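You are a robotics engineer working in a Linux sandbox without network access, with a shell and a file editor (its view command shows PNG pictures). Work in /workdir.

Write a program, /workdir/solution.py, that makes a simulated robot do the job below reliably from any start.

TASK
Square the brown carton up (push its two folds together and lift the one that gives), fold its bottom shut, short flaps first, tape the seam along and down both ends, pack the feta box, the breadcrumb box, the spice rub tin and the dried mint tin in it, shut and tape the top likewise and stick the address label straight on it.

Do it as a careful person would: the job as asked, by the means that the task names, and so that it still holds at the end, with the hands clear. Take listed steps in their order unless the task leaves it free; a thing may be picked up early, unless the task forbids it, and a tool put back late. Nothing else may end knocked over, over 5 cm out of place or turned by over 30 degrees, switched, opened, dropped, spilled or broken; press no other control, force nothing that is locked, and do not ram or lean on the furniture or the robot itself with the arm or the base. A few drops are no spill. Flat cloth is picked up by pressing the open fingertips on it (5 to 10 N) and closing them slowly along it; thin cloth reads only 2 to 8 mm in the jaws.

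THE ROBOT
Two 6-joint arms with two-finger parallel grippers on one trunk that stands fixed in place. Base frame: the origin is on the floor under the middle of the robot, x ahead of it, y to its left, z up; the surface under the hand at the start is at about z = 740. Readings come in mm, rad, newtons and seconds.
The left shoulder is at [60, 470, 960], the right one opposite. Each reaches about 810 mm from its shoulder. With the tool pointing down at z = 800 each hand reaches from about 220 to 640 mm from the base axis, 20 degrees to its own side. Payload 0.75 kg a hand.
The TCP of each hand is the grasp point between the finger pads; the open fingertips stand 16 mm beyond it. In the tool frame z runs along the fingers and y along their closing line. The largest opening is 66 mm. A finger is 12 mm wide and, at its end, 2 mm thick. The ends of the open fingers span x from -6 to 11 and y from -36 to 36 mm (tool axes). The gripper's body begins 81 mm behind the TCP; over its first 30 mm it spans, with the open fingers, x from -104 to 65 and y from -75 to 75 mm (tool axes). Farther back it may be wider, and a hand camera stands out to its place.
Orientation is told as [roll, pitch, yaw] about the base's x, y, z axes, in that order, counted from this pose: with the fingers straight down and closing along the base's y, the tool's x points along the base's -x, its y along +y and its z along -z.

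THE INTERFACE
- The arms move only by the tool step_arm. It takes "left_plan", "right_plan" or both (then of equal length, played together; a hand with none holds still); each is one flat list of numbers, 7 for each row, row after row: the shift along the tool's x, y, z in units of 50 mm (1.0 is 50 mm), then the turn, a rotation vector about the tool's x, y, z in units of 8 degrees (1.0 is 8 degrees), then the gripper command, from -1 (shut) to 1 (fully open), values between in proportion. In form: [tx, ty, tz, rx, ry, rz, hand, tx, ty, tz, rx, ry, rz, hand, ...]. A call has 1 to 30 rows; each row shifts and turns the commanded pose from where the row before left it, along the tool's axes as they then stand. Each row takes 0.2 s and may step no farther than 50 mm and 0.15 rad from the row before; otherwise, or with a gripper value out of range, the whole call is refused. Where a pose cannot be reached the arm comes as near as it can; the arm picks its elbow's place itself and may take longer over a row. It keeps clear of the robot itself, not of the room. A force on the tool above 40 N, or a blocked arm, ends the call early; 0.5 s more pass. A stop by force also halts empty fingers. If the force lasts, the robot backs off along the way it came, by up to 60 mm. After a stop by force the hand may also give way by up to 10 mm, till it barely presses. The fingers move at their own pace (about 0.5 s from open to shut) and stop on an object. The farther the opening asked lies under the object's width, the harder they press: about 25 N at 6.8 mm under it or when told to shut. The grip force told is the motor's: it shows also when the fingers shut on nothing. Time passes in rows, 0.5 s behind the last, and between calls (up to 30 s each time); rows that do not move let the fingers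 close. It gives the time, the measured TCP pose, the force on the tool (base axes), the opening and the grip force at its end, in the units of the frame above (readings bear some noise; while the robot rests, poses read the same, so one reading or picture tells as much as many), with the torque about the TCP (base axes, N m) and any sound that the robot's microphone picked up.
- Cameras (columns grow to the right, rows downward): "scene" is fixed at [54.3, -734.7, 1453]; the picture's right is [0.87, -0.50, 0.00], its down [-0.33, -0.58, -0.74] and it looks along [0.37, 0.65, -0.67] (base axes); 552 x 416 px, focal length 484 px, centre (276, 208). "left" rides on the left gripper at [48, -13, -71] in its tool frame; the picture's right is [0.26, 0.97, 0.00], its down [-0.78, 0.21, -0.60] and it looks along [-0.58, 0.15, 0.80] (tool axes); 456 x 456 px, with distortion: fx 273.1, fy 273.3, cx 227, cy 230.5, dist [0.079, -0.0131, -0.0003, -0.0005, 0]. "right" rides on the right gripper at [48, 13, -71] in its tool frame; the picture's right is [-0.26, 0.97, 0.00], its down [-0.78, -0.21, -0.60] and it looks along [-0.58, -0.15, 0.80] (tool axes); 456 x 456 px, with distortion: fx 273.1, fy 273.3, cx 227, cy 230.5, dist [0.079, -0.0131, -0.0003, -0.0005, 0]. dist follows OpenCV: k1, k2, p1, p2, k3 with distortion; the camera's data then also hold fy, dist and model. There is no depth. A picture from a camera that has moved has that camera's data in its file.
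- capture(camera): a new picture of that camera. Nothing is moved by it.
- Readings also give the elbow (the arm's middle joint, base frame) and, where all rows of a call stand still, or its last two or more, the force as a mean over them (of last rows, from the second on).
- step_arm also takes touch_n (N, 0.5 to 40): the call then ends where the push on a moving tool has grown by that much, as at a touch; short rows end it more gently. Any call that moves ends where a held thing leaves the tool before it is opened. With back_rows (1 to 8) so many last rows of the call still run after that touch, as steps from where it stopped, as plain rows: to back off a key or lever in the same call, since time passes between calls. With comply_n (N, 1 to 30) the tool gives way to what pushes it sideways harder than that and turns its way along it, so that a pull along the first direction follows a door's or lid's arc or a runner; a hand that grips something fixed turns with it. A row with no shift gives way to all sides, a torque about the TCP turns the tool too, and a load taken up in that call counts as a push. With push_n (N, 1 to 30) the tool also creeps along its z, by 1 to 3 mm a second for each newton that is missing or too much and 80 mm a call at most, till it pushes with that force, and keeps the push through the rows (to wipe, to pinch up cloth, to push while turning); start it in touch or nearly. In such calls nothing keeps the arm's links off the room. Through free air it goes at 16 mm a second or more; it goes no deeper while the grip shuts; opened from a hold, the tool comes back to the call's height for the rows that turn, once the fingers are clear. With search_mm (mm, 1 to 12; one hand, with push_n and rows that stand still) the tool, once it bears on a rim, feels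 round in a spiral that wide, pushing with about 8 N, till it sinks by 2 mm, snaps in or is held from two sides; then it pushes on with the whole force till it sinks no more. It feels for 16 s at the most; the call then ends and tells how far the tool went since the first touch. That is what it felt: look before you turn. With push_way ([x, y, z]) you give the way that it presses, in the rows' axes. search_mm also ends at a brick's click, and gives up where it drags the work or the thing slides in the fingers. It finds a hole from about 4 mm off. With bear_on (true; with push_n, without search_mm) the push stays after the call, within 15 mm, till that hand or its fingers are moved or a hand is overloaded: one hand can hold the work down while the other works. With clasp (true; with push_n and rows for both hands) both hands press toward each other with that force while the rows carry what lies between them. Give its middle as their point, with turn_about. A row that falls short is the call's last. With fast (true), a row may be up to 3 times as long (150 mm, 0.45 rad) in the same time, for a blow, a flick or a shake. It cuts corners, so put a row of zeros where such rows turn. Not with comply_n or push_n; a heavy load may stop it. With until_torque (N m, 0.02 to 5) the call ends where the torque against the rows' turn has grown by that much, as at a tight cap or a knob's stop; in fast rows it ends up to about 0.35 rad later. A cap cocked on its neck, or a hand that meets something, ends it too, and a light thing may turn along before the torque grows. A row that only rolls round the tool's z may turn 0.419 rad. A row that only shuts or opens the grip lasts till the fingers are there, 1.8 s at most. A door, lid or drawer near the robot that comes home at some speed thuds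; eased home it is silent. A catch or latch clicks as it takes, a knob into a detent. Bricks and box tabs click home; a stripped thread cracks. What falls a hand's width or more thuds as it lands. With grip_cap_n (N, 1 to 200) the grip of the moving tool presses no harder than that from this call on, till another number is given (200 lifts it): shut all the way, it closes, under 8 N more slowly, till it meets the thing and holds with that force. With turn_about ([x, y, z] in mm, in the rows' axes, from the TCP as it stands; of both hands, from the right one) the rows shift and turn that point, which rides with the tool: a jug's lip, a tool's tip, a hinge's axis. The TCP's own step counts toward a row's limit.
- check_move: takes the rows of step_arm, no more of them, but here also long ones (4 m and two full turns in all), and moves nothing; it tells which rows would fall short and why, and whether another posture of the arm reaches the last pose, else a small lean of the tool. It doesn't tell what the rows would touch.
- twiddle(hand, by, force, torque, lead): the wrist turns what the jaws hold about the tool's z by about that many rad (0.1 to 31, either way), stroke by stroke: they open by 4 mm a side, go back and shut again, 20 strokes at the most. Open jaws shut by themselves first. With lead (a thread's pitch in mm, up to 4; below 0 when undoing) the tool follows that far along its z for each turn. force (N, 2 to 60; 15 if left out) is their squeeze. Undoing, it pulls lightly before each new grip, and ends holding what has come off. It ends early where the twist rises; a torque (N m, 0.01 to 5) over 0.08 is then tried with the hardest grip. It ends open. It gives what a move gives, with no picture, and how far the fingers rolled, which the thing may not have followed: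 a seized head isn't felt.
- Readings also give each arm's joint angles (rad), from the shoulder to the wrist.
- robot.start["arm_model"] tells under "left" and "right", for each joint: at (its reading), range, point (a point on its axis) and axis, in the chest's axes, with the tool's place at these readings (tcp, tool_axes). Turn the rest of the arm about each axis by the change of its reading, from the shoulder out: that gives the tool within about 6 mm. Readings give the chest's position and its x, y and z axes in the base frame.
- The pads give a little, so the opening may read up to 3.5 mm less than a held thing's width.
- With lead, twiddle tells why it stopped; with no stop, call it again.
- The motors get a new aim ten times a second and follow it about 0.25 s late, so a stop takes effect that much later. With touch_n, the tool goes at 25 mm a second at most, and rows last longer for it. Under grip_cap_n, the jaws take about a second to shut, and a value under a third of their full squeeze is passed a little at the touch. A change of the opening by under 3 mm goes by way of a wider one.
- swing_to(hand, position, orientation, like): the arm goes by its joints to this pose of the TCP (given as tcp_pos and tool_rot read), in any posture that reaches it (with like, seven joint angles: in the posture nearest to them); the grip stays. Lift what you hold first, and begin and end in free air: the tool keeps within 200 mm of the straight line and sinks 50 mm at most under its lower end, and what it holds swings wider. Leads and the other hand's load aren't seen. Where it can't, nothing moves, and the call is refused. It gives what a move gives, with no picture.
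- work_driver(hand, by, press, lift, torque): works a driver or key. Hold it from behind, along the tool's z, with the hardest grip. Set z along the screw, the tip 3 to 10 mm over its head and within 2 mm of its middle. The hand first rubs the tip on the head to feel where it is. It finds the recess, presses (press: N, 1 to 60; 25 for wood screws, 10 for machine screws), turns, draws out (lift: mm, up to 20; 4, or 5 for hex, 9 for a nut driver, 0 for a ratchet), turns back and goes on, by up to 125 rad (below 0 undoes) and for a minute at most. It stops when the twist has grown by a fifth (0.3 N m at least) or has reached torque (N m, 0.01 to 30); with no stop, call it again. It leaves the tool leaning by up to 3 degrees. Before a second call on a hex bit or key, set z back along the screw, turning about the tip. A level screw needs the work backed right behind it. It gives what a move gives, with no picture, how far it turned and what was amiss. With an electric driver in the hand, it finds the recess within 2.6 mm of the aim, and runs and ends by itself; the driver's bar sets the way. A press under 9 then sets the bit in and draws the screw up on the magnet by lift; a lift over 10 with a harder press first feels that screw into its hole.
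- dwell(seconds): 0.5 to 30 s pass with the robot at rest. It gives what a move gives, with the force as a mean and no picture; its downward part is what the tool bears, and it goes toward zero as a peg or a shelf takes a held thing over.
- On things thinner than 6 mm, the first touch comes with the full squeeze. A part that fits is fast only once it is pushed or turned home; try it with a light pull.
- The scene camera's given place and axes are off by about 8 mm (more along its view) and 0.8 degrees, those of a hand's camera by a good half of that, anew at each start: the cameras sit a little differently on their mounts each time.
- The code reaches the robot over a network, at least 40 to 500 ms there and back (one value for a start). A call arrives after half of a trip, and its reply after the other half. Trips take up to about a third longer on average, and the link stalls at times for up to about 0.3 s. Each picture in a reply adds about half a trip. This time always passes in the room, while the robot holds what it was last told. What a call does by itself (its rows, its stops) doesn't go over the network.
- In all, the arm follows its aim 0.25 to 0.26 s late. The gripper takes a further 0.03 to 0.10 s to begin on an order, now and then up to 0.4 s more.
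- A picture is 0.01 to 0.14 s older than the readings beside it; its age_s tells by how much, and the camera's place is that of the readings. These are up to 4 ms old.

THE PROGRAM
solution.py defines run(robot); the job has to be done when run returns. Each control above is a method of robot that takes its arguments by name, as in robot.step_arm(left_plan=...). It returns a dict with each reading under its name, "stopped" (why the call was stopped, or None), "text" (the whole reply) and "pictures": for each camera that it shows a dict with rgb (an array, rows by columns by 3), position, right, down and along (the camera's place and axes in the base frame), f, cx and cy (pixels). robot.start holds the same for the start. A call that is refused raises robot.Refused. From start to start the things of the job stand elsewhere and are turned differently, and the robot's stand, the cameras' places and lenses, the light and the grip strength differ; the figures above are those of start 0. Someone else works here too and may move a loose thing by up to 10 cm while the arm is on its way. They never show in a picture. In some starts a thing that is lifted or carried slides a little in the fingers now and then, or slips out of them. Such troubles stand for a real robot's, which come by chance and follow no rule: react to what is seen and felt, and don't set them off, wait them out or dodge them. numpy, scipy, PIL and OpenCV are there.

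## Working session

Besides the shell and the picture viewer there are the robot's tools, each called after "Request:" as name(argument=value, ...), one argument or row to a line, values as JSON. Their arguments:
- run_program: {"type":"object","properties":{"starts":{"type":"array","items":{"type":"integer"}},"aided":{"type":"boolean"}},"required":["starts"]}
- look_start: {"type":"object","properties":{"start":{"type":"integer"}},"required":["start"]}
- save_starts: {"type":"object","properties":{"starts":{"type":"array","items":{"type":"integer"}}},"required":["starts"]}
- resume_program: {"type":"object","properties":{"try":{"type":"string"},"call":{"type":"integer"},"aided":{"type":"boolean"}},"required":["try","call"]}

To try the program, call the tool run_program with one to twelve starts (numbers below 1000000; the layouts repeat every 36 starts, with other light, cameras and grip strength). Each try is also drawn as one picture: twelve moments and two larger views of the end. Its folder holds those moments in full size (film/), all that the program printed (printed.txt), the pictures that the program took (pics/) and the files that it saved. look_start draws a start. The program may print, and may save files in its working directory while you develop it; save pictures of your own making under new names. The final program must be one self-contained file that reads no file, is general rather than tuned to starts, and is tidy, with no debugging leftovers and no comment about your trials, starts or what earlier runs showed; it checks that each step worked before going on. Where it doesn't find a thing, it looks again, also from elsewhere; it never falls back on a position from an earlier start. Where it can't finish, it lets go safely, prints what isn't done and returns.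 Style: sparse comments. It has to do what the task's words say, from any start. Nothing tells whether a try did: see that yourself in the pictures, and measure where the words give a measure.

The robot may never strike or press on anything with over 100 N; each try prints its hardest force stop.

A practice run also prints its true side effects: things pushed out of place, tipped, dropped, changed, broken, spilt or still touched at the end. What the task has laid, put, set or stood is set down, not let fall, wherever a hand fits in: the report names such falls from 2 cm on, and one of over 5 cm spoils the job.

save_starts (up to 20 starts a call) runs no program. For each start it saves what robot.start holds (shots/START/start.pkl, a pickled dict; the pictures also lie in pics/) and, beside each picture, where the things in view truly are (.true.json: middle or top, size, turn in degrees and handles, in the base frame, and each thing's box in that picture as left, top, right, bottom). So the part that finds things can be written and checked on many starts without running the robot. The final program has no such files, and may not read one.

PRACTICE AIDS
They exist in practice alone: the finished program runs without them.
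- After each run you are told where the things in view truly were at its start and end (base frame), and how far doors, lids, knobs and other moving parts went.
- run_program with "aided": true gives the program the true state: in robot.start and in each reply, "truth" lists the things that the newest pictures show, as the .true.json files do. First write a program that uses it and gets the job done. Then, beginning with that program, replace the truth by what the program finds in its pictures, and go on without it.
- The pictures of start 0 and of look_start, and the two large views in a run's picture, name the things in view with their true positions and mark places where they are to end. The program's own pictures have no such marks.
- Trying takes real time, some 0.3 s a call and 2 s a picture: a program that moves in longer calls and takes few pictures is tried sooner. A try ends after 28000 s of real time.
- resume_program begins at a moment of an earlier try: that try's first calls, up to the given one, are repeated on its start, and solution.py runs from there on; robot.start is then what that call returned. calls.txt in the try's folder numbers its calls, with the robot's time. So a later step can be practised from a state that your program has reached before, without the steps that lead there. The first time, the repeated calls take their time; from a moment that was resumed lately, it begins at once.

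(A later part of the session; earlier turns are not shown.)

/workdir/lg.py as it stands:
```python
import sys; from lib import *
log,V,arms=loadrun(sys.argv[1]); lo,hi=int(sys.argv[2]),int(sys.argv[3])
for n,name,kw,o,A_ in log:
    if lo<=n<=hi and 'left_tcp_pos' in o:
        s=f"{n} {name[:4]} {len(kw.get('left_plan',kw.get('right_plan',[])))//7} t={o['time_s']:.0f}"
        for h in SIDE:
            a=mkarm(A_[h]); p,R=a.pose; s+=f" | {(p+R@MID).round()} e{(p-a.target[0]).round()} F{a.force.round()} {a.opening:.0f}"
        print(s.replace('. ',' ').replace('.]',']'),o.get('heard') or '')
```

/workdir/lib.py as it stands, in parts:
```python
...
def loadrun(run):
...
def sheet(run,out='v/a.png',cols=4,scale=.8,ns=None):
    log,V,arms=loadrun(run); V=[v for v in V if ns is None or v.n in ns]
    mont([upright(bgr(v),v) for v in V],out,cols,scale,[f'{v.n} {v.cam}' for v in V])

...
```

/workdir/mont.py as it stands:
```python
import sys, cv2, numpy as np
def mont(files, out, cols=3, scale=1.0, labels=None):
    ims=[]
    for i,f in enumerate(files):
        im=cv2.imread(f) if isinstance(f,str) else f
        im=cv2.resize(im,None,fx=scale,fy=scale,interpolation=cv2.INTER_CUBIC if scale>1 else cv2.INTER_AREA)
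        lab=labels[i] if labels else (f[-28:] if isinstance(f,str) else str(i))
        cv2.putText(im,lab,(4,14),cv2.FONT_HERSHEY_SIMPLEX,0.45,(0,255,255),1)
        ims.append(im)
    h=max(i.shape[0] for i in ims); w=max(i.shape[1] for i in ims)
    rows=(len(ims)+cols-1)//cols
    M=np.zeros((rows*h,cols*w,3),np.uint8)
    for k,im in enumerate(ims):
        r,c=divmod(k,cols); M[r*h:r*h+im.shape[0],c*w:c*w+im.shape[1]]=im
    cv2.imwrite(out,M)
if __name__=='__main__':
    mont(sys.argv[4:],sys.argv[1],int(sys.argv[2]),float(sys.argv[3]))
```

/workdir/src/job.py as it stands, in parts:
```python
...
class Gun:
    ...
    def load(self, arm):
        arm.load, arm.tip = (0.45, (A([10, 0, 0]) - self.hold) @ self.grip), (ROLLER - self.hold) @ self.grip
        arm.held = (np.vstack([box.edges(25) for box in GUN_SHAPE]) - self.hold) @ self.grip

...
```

Request:
resume_program(
  try="040_start25",
  call=124,
  aided=true,
)

```text
start 25: the program ran to its end; ended at 530 s after 123 calls; force stops 0; side effects: none; picture: runs/056_start25/film.png
truly, at the start (base frame, mm): brown carton middle [460.0, -163.0, 742.0], turned -90.0 degrees; feta box middle [443.0, 239.0, 766.0], turned -92.0 degrees; brown carton inside top [415.0, -163.0, 823.0], turned -90.0 degrees; breadcrumb box middle [347.0, 243.0, 768.0], turned -92.0 degrees; spice rub tin middle [439.0, 129.0, 767.0], turned 178.0 degrees; dried mint tin middle [343.0, 133.0, 769.0], turned 178.0 degrees; address label middle [581.0, 60.0, 815.0], turned -90.0 degrees; goods board middle [393.0, 193.0, 744.0], turned 178.0 degrees; brown carton left bottom flap middle [372.0, -128.0, 748.0], turned to 0.0 degrees (shut 90.0, open 0.0); brown carton front bottom flap middle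 [368.0, -163.0, 742.0], turned to 0.0 degrees (shut 90.0, open 0.0); brown carton left wall middle [459.0, -128.0, 748.0], turned to 2.0 degrees (shut 90.0, open 0.0); label feeder middle [607.0, 60.0, 777.0], turned -90.0 degrees; brown carton back bottom flap middle [369.0, -323.0, 751.0], turned to 0.0 degrees (shut 90.0, open 0.0); brown carton right bottom flap middle [373.0, -358.0, 745.0], turned to -0.0 degrees (shut 90.0, open 0.0); brown carton back wall middle [460.0, -323.0, 751.0], turned to 178.0 degrees (shut 90.0, open 0.0); brown carton left top flap middle [547.0, -127.0, 748.0], turned to 0.0 degrees (shut 90.0, open 0.0)
truly, at the end (base frame, mm): brown carton middle [466.0, -179.0, 792.0], turned -52.0 degrees; feta box middle [375.0, -251.0, 762.0], turned -140.0 degrees; brown carton inside top [402.0, -230.0, 748.0], turned -52.0 degrees; breadcrumb box middle [369.0, 208.0, 768.0], turned -91.0 degrees; spice rub tin middle [439.0, 129.0, 767.0], turned 178.0 degrees; dried mint tin middle [343.0, 133.0, 769.0], turned 178.0 degrees; goods board middle [393.0, 193.0, 744.0], turned 178.0 degrees; brown carton back top flap middle [315.0, -304.0, 868.0], turned to -51.5 degrees (shut 90.0, open 0.0); brown carton right top flap middle [476.0, -323.0, 880.0], turned to -0.0 degrees (shut 90.0, open 0.0); brown carton back wall middle [340.0, -284.0, 792.0], turned to 91.3 degrees (shut 90.0, open 0.0); brown carton right wall middle [475.0, -323.0, 792.0], turned to 88.7 degrees (shut 90.0, open 0.0); label feeder middle [607.0, 60.0, 777.0], turned -90.0 degrees; brown carton left top flap middle [330.0, -140.0, 880.0], turned to 0.0 degrees (shut 90.0, open 0.0); brown carton front top flap middle [493.0, -157.0, 863.0], turned to -60.1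 degrees (shut 90.0, open 0.0); brown carton right bottom flap middle [450.0, -292.0, 746.0], turned to 89.9 degrees (shut 90.0, open 0.0); brown carton back bottom flap middle [372.0, -259.0, 742.0], turned to 90.1 degrees (shut 90.0, open 0.0)
truly, parts that move: brown carton left bottom flap turns from 90 (shut) to 0 (open) degrees: 0 at the start, 0 to 90.7 on the way, 89.9 at the end; brown carton front bottom flap turns from 90 (shut) to 0 (open) degrees: 0 at the start, 0 to 90.4 on the way, 90.2 at the end; brown carton left wall turns from 90 (shut) to 0 (open) degrees: 2 at the start, 2 to 88.7 on the way, 88.7 at the end; brown carton back bottom flap turns from 90 (shut) to 0 (open) degrees: 0 at the start, 0 to 90.4 on the way, 90.1 at the end; brown carton right bottom flap turns from 90 (shut) to 0 (open) degrees: -0 at the start, -0 to 90.7 on the way, 89.9 at the end; brown carton back wall turns from 90 (shut) to 0 (open) degrees: 178 at the start, 91.3 to 178 on the way, 91.3 at the end; brown carton left top flap turns from 90 (shut) to 0 (open) degrees: 0 at the start, 0 to 0 on the way, 0 at the end; brown carton right wall turns from 90 (shut) to 0 (open) degrees: 88.7 at the start, 88.7 to 88.7 on the way, 88.7 at the end
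gun error (np.float64(-8.962025316455696), np.float64(3.892405063291139))
gun error (np.float64(0.8010752688172043), np.float64(-0.6908602150537635))
145 SOUND rip
146 SOUND rip, rip
147  [347.0, -282.0] -50.0 roller [91.  2. 10.] tilt 6 tw 0.7 yaw -35.0 92 c [4. 2. 0.] op 21.8 e [-8. -3.  2.] F [ 2.  4. 12.] [-0. -1. 29.]
148 SOUND rip, rip
149  [347.0, -282.0] -50.0 roller [27. -3. 10.] tilt 10 tw 0.2 yaw -48.0 90 c [3. 1. 0.] op 21.8 e [-4. -5.  1.] F [ 2.  6. 12.] [-1.  0. 28.]
156 SOUND rip, rip, rip, rip
157  [347.0, -282.0] -50.0 roller [-98.  -1.  11.] tilt 18 tw 0.5 yaw -51.0 89 c [2. 2. 2.] op 21.8 e [-0. -0.  0.] F [ 6. -4.  4.] [ 9.  0. 26.]
159  [347.0, -282.0] -50.0 roller [-110.   -1.   11.] tilt 19 tw 0.7 yaw -51.0 89 c [2. 2. 3.] op 21.8 e [-0.  0.  0.] F [ 5. -3.  4.] [ 8. -0. 26.]
161  [347.0, -282.0] -50.0 roller [-127.  -10.   -4.] tilt 17 tw 0.3 yaw -59.0 87 c [2. 1. 3.] op 21.8 e [ -5.  -1. -14.] F [ 2. -5. -7.] [ 7.  1. 26.]
162 SOUND rip
163 SOUND rip
164  [347.0, -282.0] -50.0 roller [-130.  -10.  -64.] tilt 73 tw -3.9 yaw -52.0 91 c [3. 0. 4.] op 22.5 e [ 4.  0. -3.] F [-12.   1.  -1.] [ 4.  0. 25.]
165 SOUND snap
166  [347.0, -282.0] -50.0 roller [-180.   -9.   51.] tilt 46 tw -4.5 yaw -52.0 90 c [ 3. -1.  4.] op 22.9 e [ 1. -2.  3.] F [ 2. -0. -9.] [ 3.  0. 26.]
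178 put b=90 f=90 r=91 (array([ 411., -231.]), -51.4) e [-3.  2. -5.] [ 0. -2. -2.]
MARK taped 178
190 over b=0 f=0 l=0 r=-0 W=89 (array([ 412., -226.]), -50.6) e [-3.  0. -7.] [-0.  0.  0.]
MARK over 190
199 spread b=-52 f=-60 l=0 r=-0 W=89 (array([ 402., -232.]), -51.3) e [-3. -0. -9.] [-2.  0.  0.]
MARK spread 199
237 feta box b=-52 f=-60 l=0 r=-0 W=89 (array([ 403., -232.]), -51.4) e [-5.  2. -5.] [-2.  2.  2.]
(array([ -2., -34.,  22.]), 91, 0)
Traceback (most recent call last):
  File "solution.py", line 1395, in experiment
    pack(rig,box,it,y,h); tell(it.name,Rr); box=placed(rig,box); print(where(rig,box,it.name))
    ~~~~^^^^^^^^^^^^^^^^
  File "solution.py", line 1192, in pack
    relay(rig, item, grips)
    ~~~~~^^^^^^^^^^^^^^^^^^
  File "solution.py", line 1169, in relay
    pick_up(rig, left, item, toward, (k, 0))
    ~~~~~~~^^^^^^^^^^^^^^^^^^^^^^^^^^^^^^^^^
  File "solution.py", line 1134, in pick_up
    rig.go(arm, item.hold(item.foot, toward, grip, 70), speed=18)
    ~~~~~~^^^^^^^^^^^^^^^^^^^^^^^^^^^^^^^^^^^^^^^^^^^^^^^^^^^^^^^
<run_path>.Stopped: the load has left the hand
```

```bash
cd /workdir; python3 lg.py 056 200 250; python3 - <<'E'
from lib import *
log,V,arms=loadrun('056')
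for v in V:
    t=v.truth.get('breadcrumb box')
    if t: print(v.n,v.cam,t['centre'],t['yaw'])
E
```

```text
200 step 20 t=444 | [ 471 -119  958] e[-3 -0 -7] F[ 0 -2 -4] 0 | [ 361 -391 1080] e[-1 -0 -0] F[-0  1 -4] 0 
201 step 11 t=447 | [439 244 852] e[-4  1 -5] F[ 8 -5 -2] 66 | [ 361 -391 1081] e[-1 -1  1] F[ 2  0 -3] 0 
202 step 3 t=449 | [439 246 792] e[-4  3 -7] F[ 3 -2  2] 66 | [ 361 -391 1081] e[-1 -0  1] F[ 2  0 -2] 0 
203 step 1 t=450 | [440 245 793] e[-3  3 -6] F[-1  0 -4] 66 | [ 361 -391 1081] e[-1 -0  1] F[ 2  0 -2] 0 
204 step 1 t=451 | [445 242 800] e[ 2 -1  1] F[-2  2 -6] 66 | [ 361 -391 1082] e[-1 -1  2] F[ 1  0 -2] 0 
205 step 1 t=452 | [444 242 801] e[ 1 -1  2] F[ 7 -4 -4] 66 | [ 361 -391 1083] e[-1 -0  3] F[ 3  1 -2] 0 
206 step 4 t=454 | [444 242 765] e[ 0 -0 -1] F[ 3 -2  3] 66 | [ 361 -391 1083] e[-1 -0  3] F[ 4  1 -2] 0 
207 step 2 t=456 | [443 243 765] e[ 0 -0 -2] F[ 3 -1  8] 51 | [ 361 -392 1083] e[-1 -1  3] F[ 3  1 -1] 0 
208 step 4 t=457 | [442 244 833] e[-1  1 -3] F[-1  1 -7] 51 | [ 361 -391 1084] e[-1 -1  4] F[ 2  1 -1] 0 
209 step 14 t=461 | [304  18 822] e[-3 -1 -6] F[ 1 -3  1] 51 | [ 361 -391 1084] e[-1 -1  4] F[3 1 0] 0 
210 step 4 t=463 | [303  19 766] e[-4  1 -6] F[ 2 -3  0] 51 | [ 361 -392 1084] e[-1 -1  4] F[2 1 0] 0 
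211 step 1 t=464 | [304  19 767] e[-3  1 -5] F[ 1 -1 -6] 51 | [ 361 -392 1084] e[-1 -1  4] F[ 2 -0 -1] 0 
212 step 1 t=465 | [308  18 774] e[1 0 1] F[ 1 -2 -6] 51 | [ 361 -392 1084] e[-1 -2  4] F[2 0 0] 0 
213 step 3 t=466 | [308  20 760] e[1 2 2] F[ 1 -2 15] 51 | [ 361 -392 1084] e[-1 -2  4] F[ 1  0 -1] 0 
214 step 3 t=468 | [307  21 758] e[ 0  3 -1] F[ 2 -1 -4] 66 | [ 361 -392 1084] e[-1 -2  4] F[ 3  0 -0] 0 
215 step 5 t=470 | [307  20 828] e[ 0  2 -1] F[-1  2 -5] 66 | [ 361 -392 1085] e[-1 -2  5] F[2 1 0] 0 
216 step 17 t=474 | [ 361  390 1072] e[-1 -1 -5] F[ 6 -2  3] 66 | [ 361 -392 1085] e[-1 -2  5] F[3 1 0] 0 
217 step 19 t=479 | [ 359  391 1072] e[-2  1 -6] F[ 6 -1  2] 66 | [314  35 860] e[-3  1 12] F[ 6 14  0] 66 
218 step 3 t=480 | [ 358  392 1072] e[-3  1 -6] F[ 5 -0  2] 66 | [314  34 792] e[-2 -0  2] F[2 3 2] 66 
219 step 1 t=481 | [ 358  392 1072] e[-3  1 -5] F[ 5 -1  1] 66 | [315  34 789] e[-1 -0 -1] F[-3 -8  1] 66 
220 step 1 t=482 | [ 358  392 1072] e[-3  1 -5] F[ 5 -2  1] 66 | [315  34 789] e[-1 -0 -1] F[-2 -4  0] 66 
221 step 1 t=483 | [ 358  392 1072] e[-3  1 -5] F[ 4 -1  0] 66 | [315  34 789] e[-1 -0 -1] F[-1 -4  2] 66 
222 step 4 t=485 | [ 358  392 1072] e[-3  1 -6] F[ 4 -2  1] 66 | [315  35 761] e[-1  0  3] F[2 3 2] 66 
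223 step 2 t=486 | [ 358  392 1072] e[-3  2 -5] F[ 4 -0  0] 66 | [315  35 760] e[-1  1  1] F[-1 -2  6] 51 
224 step 4 t=488 | [ 358  392 1072] e[-3  2 -5] F[ 3 -1  0] 66 | [314  34 829] e[-2  0  1] F[ 0 -2 -5] 51 
225 step 20 t=493 | [ 358  392 1073] e[-4  2 -5] F[ 3 -1 -1] 66 | [ 404 -231  943] e[-1 -1 -1] F[2 1 2] 51 
226 step 4 t=494 | [ 357  393 1073] e[-4  2 -5] F[ 3 -0  1] 66 | [ 405 -231  874] e[-0 -2  1] F[2 1 2] 51 
227 step 1 t=496 | [ 357  393 1073] e[-4  2 -5] F[ 3 -1  0] 66 | [ 404 -230  871] e[-1 -0 -2] F[0 0 1] 51 
228 step 1 t=497 | [ 357  393 1073] e[-4  2 -5] F[ 3 -1  0] 66 | [ 406 -228  872] e[ 1  1 -1] F[ 7  5 -3] 51 
229 step 1 t=498 | [ 357  393 1073] e[-4  2 -5] F[ 3 -2  0] 66 | [ 406 -229  873] e[1 0 0] F[-1 -0 -6] 51 
230 step 2 t=499 | [ 357  393 1072] e[-4  2 -6] F[ 3 -0  0] 66 | [ 404 -231  854] e[ 1 -1  1] F[3 2 1] 51 
231 step 1 t=500 | [ 357  393 1072] e[-4  2 -6] F[ 3 -1  0] 66 | [ 395 -238  849] e[ 0 -0 -0] F[ 6  6 -3] 51 
232 step 4 t=502 | [ 357  393 1073] e[-5  2 -5] F[ 4 -1 -0] 66 | [ 395 -239  780] e[ 1 -1  2] F[2 2 1] 51 
233 step 1 t=503 | [ 357  393 1073] e[-5  2 -5] F[ 2 -1  0] 66 | [ 394 -239  778] e[-0 -0 -1] F[1 0 1] 51 
234 step 3 t=504 | [ 357  393 1073] e[-5  2 -5] F[ 2 -1 -0] 66 | [ 392 -238  765] e[-2  0 -1] F[ 0 -2 10] 51 
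235 step 3 t=506 | [ 357  393 1073] e[-5  2 -5] F[ 2 -1  0] 66 | [ 391 -238  766] e[-4  0 -1] F[ 2  1 -5] 66 
236 step 13 t=509 | [ 357  393 1073] e[-5  2 -5] F[ 2 -1  0] 66 | [ 403 -227  946] e[-2  2  2] F[-0 -0 -5] 66 
238 step 7 t=512 | [ 356  393 1073] e[-5  2 -4] F[ 2 -0 -0] 66 | [ 363 -390 1081] e[2 0 1] F[7 3 3] 66 
239 step 13 t=515 | [344 248 856] e[-3  1 -5] F[ 2 -1  3] 66 | [ 362 -391 1081] e[ 0 -1  1] F[6 2 2] 66 
240 step 3 t=517 | [342 247 797] e[-5 -0 -6] F[ 3 -2  3] 66 | [ 362 -391 1081] e[ 0 -1  1] F[6 2 0] 66 
241 step 1 t=518 | [343 248 797] e[-4  1 -5] F[-2  1 -6] 66 | [ 361 -391 1080] e[-0 -1  0] F[5 2 1] 66 
242 step 1 t=519 | [348 247 804] e[1 0 2] F[-2  1 -6] 66 | [ 361 -392 1081] e[-1 -1  1] F[5 2 2] 66 
243 step 1 t=520 | [350 247 804] e[2 0 2] F[ 3 -0  3] 66 | [ 361 -392 1081] e[-1 -1  1] F[5 2 0] 66 
244 step 4 t=522 | [358 247 784] e[10  0 13] F[ 2  6 22] 66 | [ 361 -392 1081] e[-1 -2  1] F[4 1 1] 66 
245 step 2 t=528 | [359 244 785] e[11 -3 14] F[-0  4 28] 44 | [ 360 -392 1081] e[-1 -2  1] F[3 1 0] 66 
246 step 4 t=530 | [346 247 838] e[-1 -0 -3] F[-1  2 -5] 0 | [ 360 -392 1081] e[-2 -2  1] F[3 2 0] 66 
137 left [347.0, 243.0, 768.0] -92.0
139 left [347.0, 243.0, 768.0] -92.0
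147 scene [347.0, 243.0, 768.0] -92.0
149 scene [347.0, 243.0, 768.0] -92.0
157 scene [347.0, 243.0, 768.0] -92.0
159 scene [347.0, 243.0, 768.0] -92.0
161 scene [347.0, 243.0, 768.0] -92.0
164 scene [347.0, 243.0, 768.0] -92.0
166 scene [347.0, 243.0, 768.0] -92.0
178 scene [347.0, 243.0, 768.0] -92.0
190 scene [347.0, 243.0, 768.0] -92.0
199 scene [347.0, 243.0, 768.0] -92.0
237 right [347.0, 243.0, 768.0] -92.0
247 scene [369.0, 208.0, 768.0] -91.0
```

View /workdir/runs/056_start25/film.png

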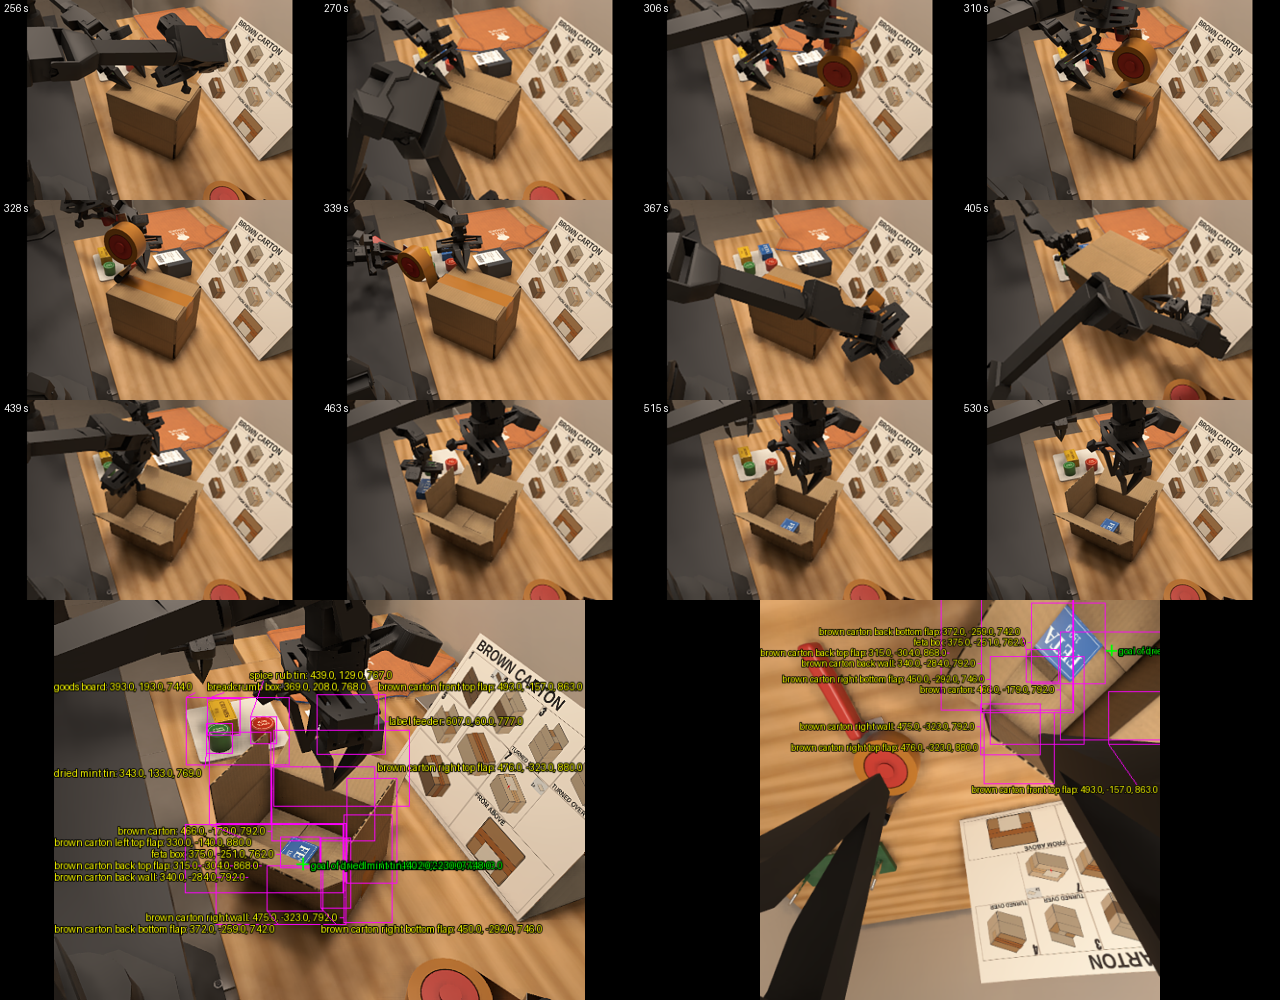

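```bash
cd /workdir
python3 - <<'E'
from lib import *
ims=[];names=[]
for n in (0,2,3,8,11,16,17,19,26,29,33,35):
    s=pickle.load(open(f'shots/{n}/start.pkl','rb')); p=s['pictures']['scene']; ims.append(cv2.cvtColor(p['rgb'],cv2.COLOR_RGB2BGR)); names.append(f"{n} {np.round(p['position'])}")
mont(ims,'v/a.png',4,.72,names)
E
```

```text
(no output)
```

View /workdir/v/a.png

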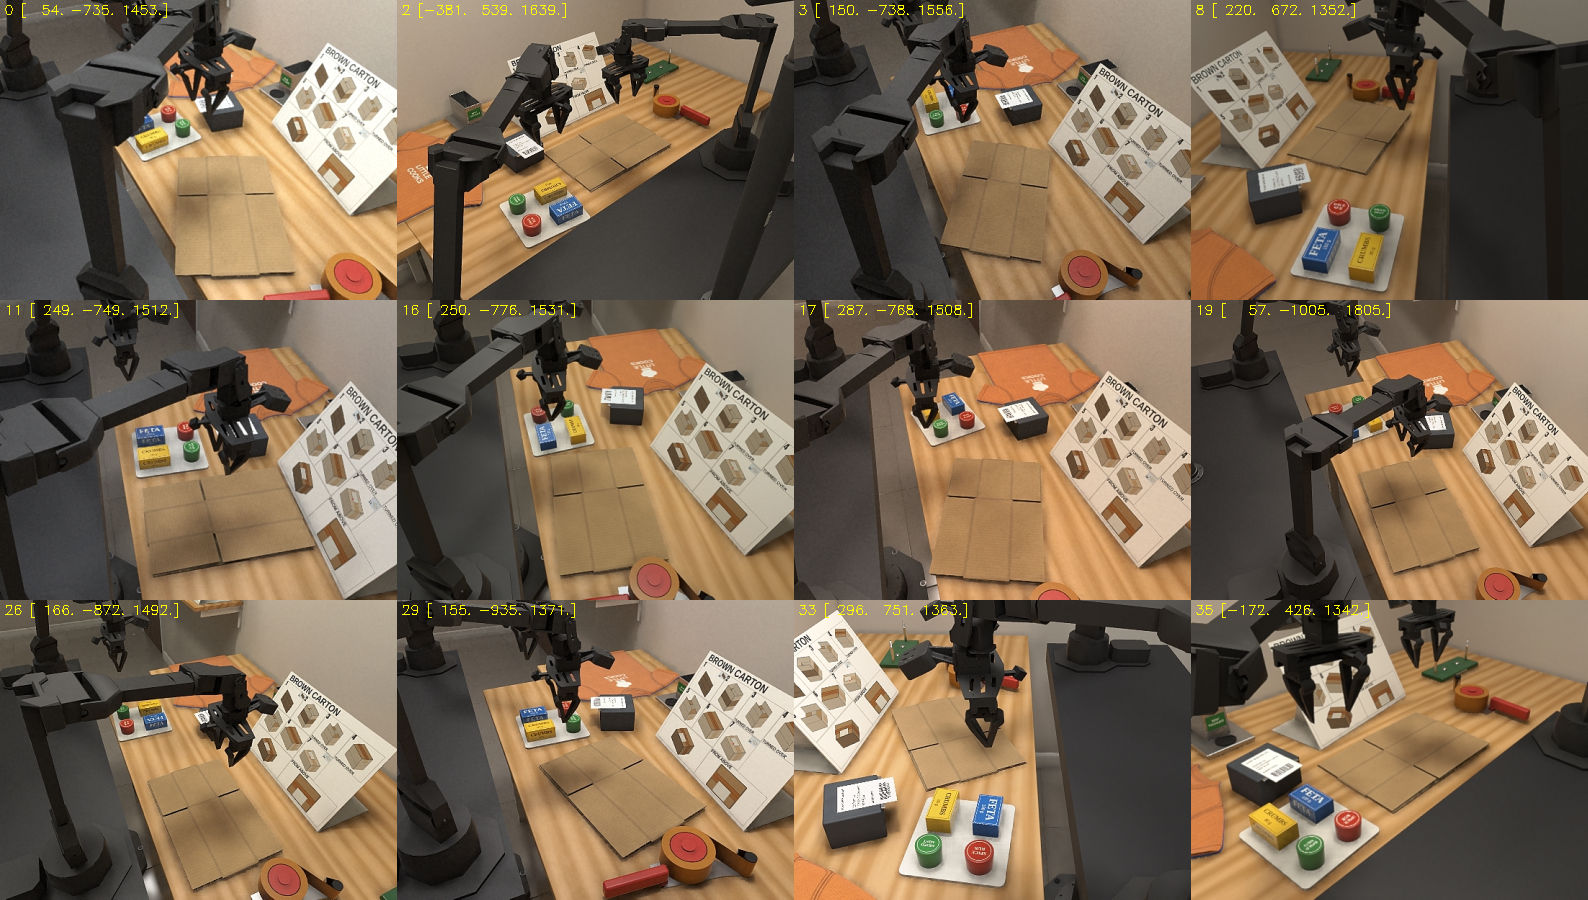

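```bash
cd /workdir; ls runs | head -30 | tr '\n' ' '; cat exp10.py; diff <(tail -60 runs/026_start25/solution.py) /dev/null | cut -c3- | tail -45; cat lay.py | head -30
```

```text
003_start15 004_start16 004_start9 005_start1 006_start1 007_start1 008_start22 008_start25 009_start25 010_start25 011_start25 012_start25 013_start25 014_start25 015_start25 016_start25 017_start25 018_start25 019_start25 020_start25 021_start25 022_start25 023_start25 024_start25 025_start25 026_start25 027_start25 028_start25 029_start25 030_start25 RESUME='/workdir/runs/026_start25/ck_85.pkl'
def experiment(rig):
    L,Rr=rig.left,rig.right
    t=rig.mem['T']['brown carton']; u=rot(EZ,t['yaw'])@EX; v=np.cross(EZ,u); c=A([*t['centre'][:2],TABLE])
    def tell(tag):
        rig.look(Rr); T=rig.truth; w=T['brown carton back wall']; p=Rr.pose[0]+Rr.pose[1]@TIP
        print(rig.n,tag,w['pivot'],w['axis'],round(180-w['now'],1),'tip-RF',(p-w['pivot']).round(),'eL',(L.pose[0]-L.target[0]).round(0),'eR',(Rr.pose[0]-Rr.target[0]).round(0)); return w
    rig.truth.update(rig.mem['T'])
    to=heading(-70); MID=A([3.75,0,15.5])
    def left(p,a,**k): return at(p,lean(a,to,-90),tip=MID,**k)
    def d(a): a=math.radians(a); return u*math.cos(a)+EZ*math.sin(a)
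    ll,lr,hr=35,25,9
    LF=c-119*u-EZ*1; RF=c+277*u+EZ*hr; H=c+115*u+EZ*3.7; RR=lean(lr,-u)
    def first(a,s=SLACK,ll=35,P=None):
        P=P or np.interp(a,[85,100,120,160],[20,16,9,5]); f=-d(a)*P+d(a+90)*2.3
        return left(LF+s+EZ*3,ll,push=-u*(f@u)),at(H+s+161*d(a),lean(np.interp(a,[60,90,160],[25,15,5]),-u),push=f)
    s=A([-60,-100,0.]); print(Rr.force)
    rig.both([first(88,s,48,P=20)],4); tell('press'); print(Rr.force)
    for k in (4,8,14): rig.go(L,left(LF+s-u*k+EZ*3,48),speed=2); w=tell(k); print(Rr.force)
    if 180-w['now']<80 and not rig.checks: return
    rig.go(L,left(LF+s-u*25+EZ*15,48),left(LF+s-u*60+EZ*150,48),left(LF+s-u*170+EZ*260,48)); tell('alone')
    for b in (110,135,160):
        rig.go(Rr,*[first(a,s)[1] for a in np.linspace(b-22,b,7)],speed=12); tell(b)
    rig.scene()
    rig.go(Rr,*[first(a,s,P=3)[1] for a in range(156,119,-4)],speed=12); tell(120)
    def loose(a): p,R=first(a,s)[1][:2]; return Stop(p+d(a)*1,R)
    rig.go(Rr,*[loose(a) for a in range(116,95,-4)],speed=10); tell(96)
    rig.go(Rr,*[Stop(loose(96).p+u*k,loose(96).R) for k in (50,70)],speed=6); tell('off'); rig.go(Rr,Stop(Rr.target[0]+u*20+EZ*60,Rr.target[1])); rig.scene(); rig.angles(); rig.mem['T'].update(rig.truth); rig.mark('square')
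        for a in arms or s.arms.values():
            p, R = a.pose; g, G = a.target
            print(s.n, tag, a.hand[0], p.round(0), 'err', (p-g).round(1), np.degrees(rotvec(R @ G.T)).round(1), 'F', a.force.round(0), 'op', a.opening)
    def angles(s, tag=''):
        T = {t['name']: t for t in s.log[-1][3].get('truth') or []}
        c = T.get('brown carton')
        print(s.n, tag, (c['centre'], c['yaw'], c['tilt']) if c else '-', ' '.join(''.join(w[:2] if i == 0 else w[0] for i, w in enumerate(n.split()[2:]))+f"={t['now']:.0f}" for n, t in sorted(T.items()) if 'now' in t))
    def save(s):
        pickle.dump(dict(log=s.log, views=s.views), open('log.pkl', 'wb'))
def run(robot):
    rig = DevRig(robot, globals().get('RESUME'))
    try: experiment(rig)
    except Exception: traceback.print_exc(file=sys.stdout, limit=-3)
    finally: rig.save()
RESUME='/workdir/runs/008_start25/ck_cal.pkl'
def experiment(rig):
    L,Rr=rig.left,rig.right
    t=rig.mem['T']['brown carton']; u=rot(EZ,t['yaw'])@EX; v=np.cross(EZ,u); c=A([*t['centre'][:2],TABLE])
    def tell(tag):
        rig.look(Rr); T=rig.truth; w=T['brown carton back wall']; p=Rr.pose[0]+Rr.pose[1]@TIP
        print(rig.n,tag,w['pivot'],w['axis'],round(180-w['now'],1),'tip-RF',(p-w['pivot']).round(),'eL',(L.pose[0]-L.target[0]).round(0),'eR',(Rr.pose[0]-Rr.target[0]).round(0)); return w
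    rig.truth.update(rig.mem['T'])
    to=heading(-70); MID=A([3.75,0,15.5])
    def left(p,a,**k): return at(p,lean(a,to,-90),tip=MID,**k)
    def d(a): a=math.radians(a); return u*math.cos(a)+EZ*math.sin(a)
    ll,lr,hr=35,25,9
    LF=c-119*u-EZ*1; RF=c+277*u+EZ*hr; H=c+115*u+EZ*3.7; RR=lean(lr,-u)
    rig.play({L:L.swing([L.solve(*left(LF-14*u+EZ*90,ll)[:2],PARKED)],grip=-1),Rr:Rr.swing([Rr.solve(*at(RF+10*u+EZ*90,RR)[:2],PARKED)],grip=grip_for(56))})
    rig.both([(left(LF-10*u+EZ*12,ll),at(RF+8*u+EZ*8,RR))],15)
    rig.both([(left(LF-8*u,ll,push=-EZ*4),at(RF+8*u,RR)),(left(LF,ll,push=u*5-EZ*3),at(RF,RR,push=-u*5)),(left(LF,ll,push=u*14-EZ*2),at(RF,RR,push=-u*14))],4)
    def first(a,s=SLACK,ll=35,P=None):
        P=P or np.interp(a,[10,25,35,50,70,85,160],[14,10,7,4,5,9,5]); f=-d(a)*P+d(a+90)*2.3
        return left(LF+s+EZ*3,ll,push=-u*(f@u)),at(H+s+161*d(a),lean(np.interp(a,[60,90,160],[25,15,5]),-u),push=f)
    rig.both([first(a) for a in (4,6,8)],4); w=tell(8)
    rig.both([first(a) for a in range(10,51,4)],12); tell(50)
    s=A([-60,-100,0.]); rig.both([first(50,s,48)],12); tell('shift')
    rig.both([first(a,s,48) for a in range(53,86,4)],12); tell(85); rig.mark('85')
    rig.go(L,left(LF+s-u*25+EZ*15,48),left(LF+s-u*60+EZ*150,48),left(LF+s-u*170+EZ*260,48)); tell('alone')
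    for b in (110,135,160):
        rig.go(Rr,*[first(a,s)[1] for a in np.linspace(b-25,b,7)],speed=12); tell(b)
    rig.scene()
    rig.go(Rr,*[first(a,s,P=3)[1] for a in range(156,119,-4)],speed=12); tell(120)
    def loose(a): p,R=first(a,s)[1][:2]; return Stop(p+d(a)*1,R)
    rig.go(Rr,*[loose(a) for a in range(116,95,-4)],speed=10); tell(96)
    rig.go(Rr,*[Stop(loose(96).p+u*k,loose(96).R) for k in (50,70)],speed=6); tell('off'); rig.go(Rr,Stop(Rr.target[0]+u*20+EZ*60,Rr.target[1])); rig.scene(); rig.angles(); rig.mem['T'].update(rig.truth); rig.mark('square')
from overlay import *
from feas2 import grip
for s in range(36):
    T=start_truth(s); row=[s]
    if 'goods board' in T:
        t=T['goods board']; o=outline(t); o=o[np.argsort(o[:,1])[:2],:2]; row+=['B',*o.round().astype(int).tolist()]
    if 'label feeder' in T: t=T['label feeder']; row+=['F',A(t['centre'][:2],int),int(t['yaw'])]
    if 'red tape gun' in T:
        t=T['red tape gun']; Rg=rot(EZ,t['yaw']); row+=['G',A(t['centre'][:2],int),int(t['yaw'])]
        for gam in (0,35):
            q=postures('right',A(t['centre'])+Rg@A([-54,-16.5,-4]),Rg@grip('B',gam)); row+=[np.degrees(q[0][3:]).round().astype(int)]
    print(*row)
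from feas2 import gunpose
for g,s in ((-5,-130),(-53,131)): print(np.degrees(postures('right',*gunpose(A([430,-150,880])+heading(130)*s,heading(130),g,grip('B',57),A([-54,-16.5,-4])))[0]).round())
```

```bash
cd /workdir; python3 - <<'E'
from lib import *
sheet('008_start22',cols=4,scale=.7,ns=range(0,29))
E
```

```text
(no output)
```

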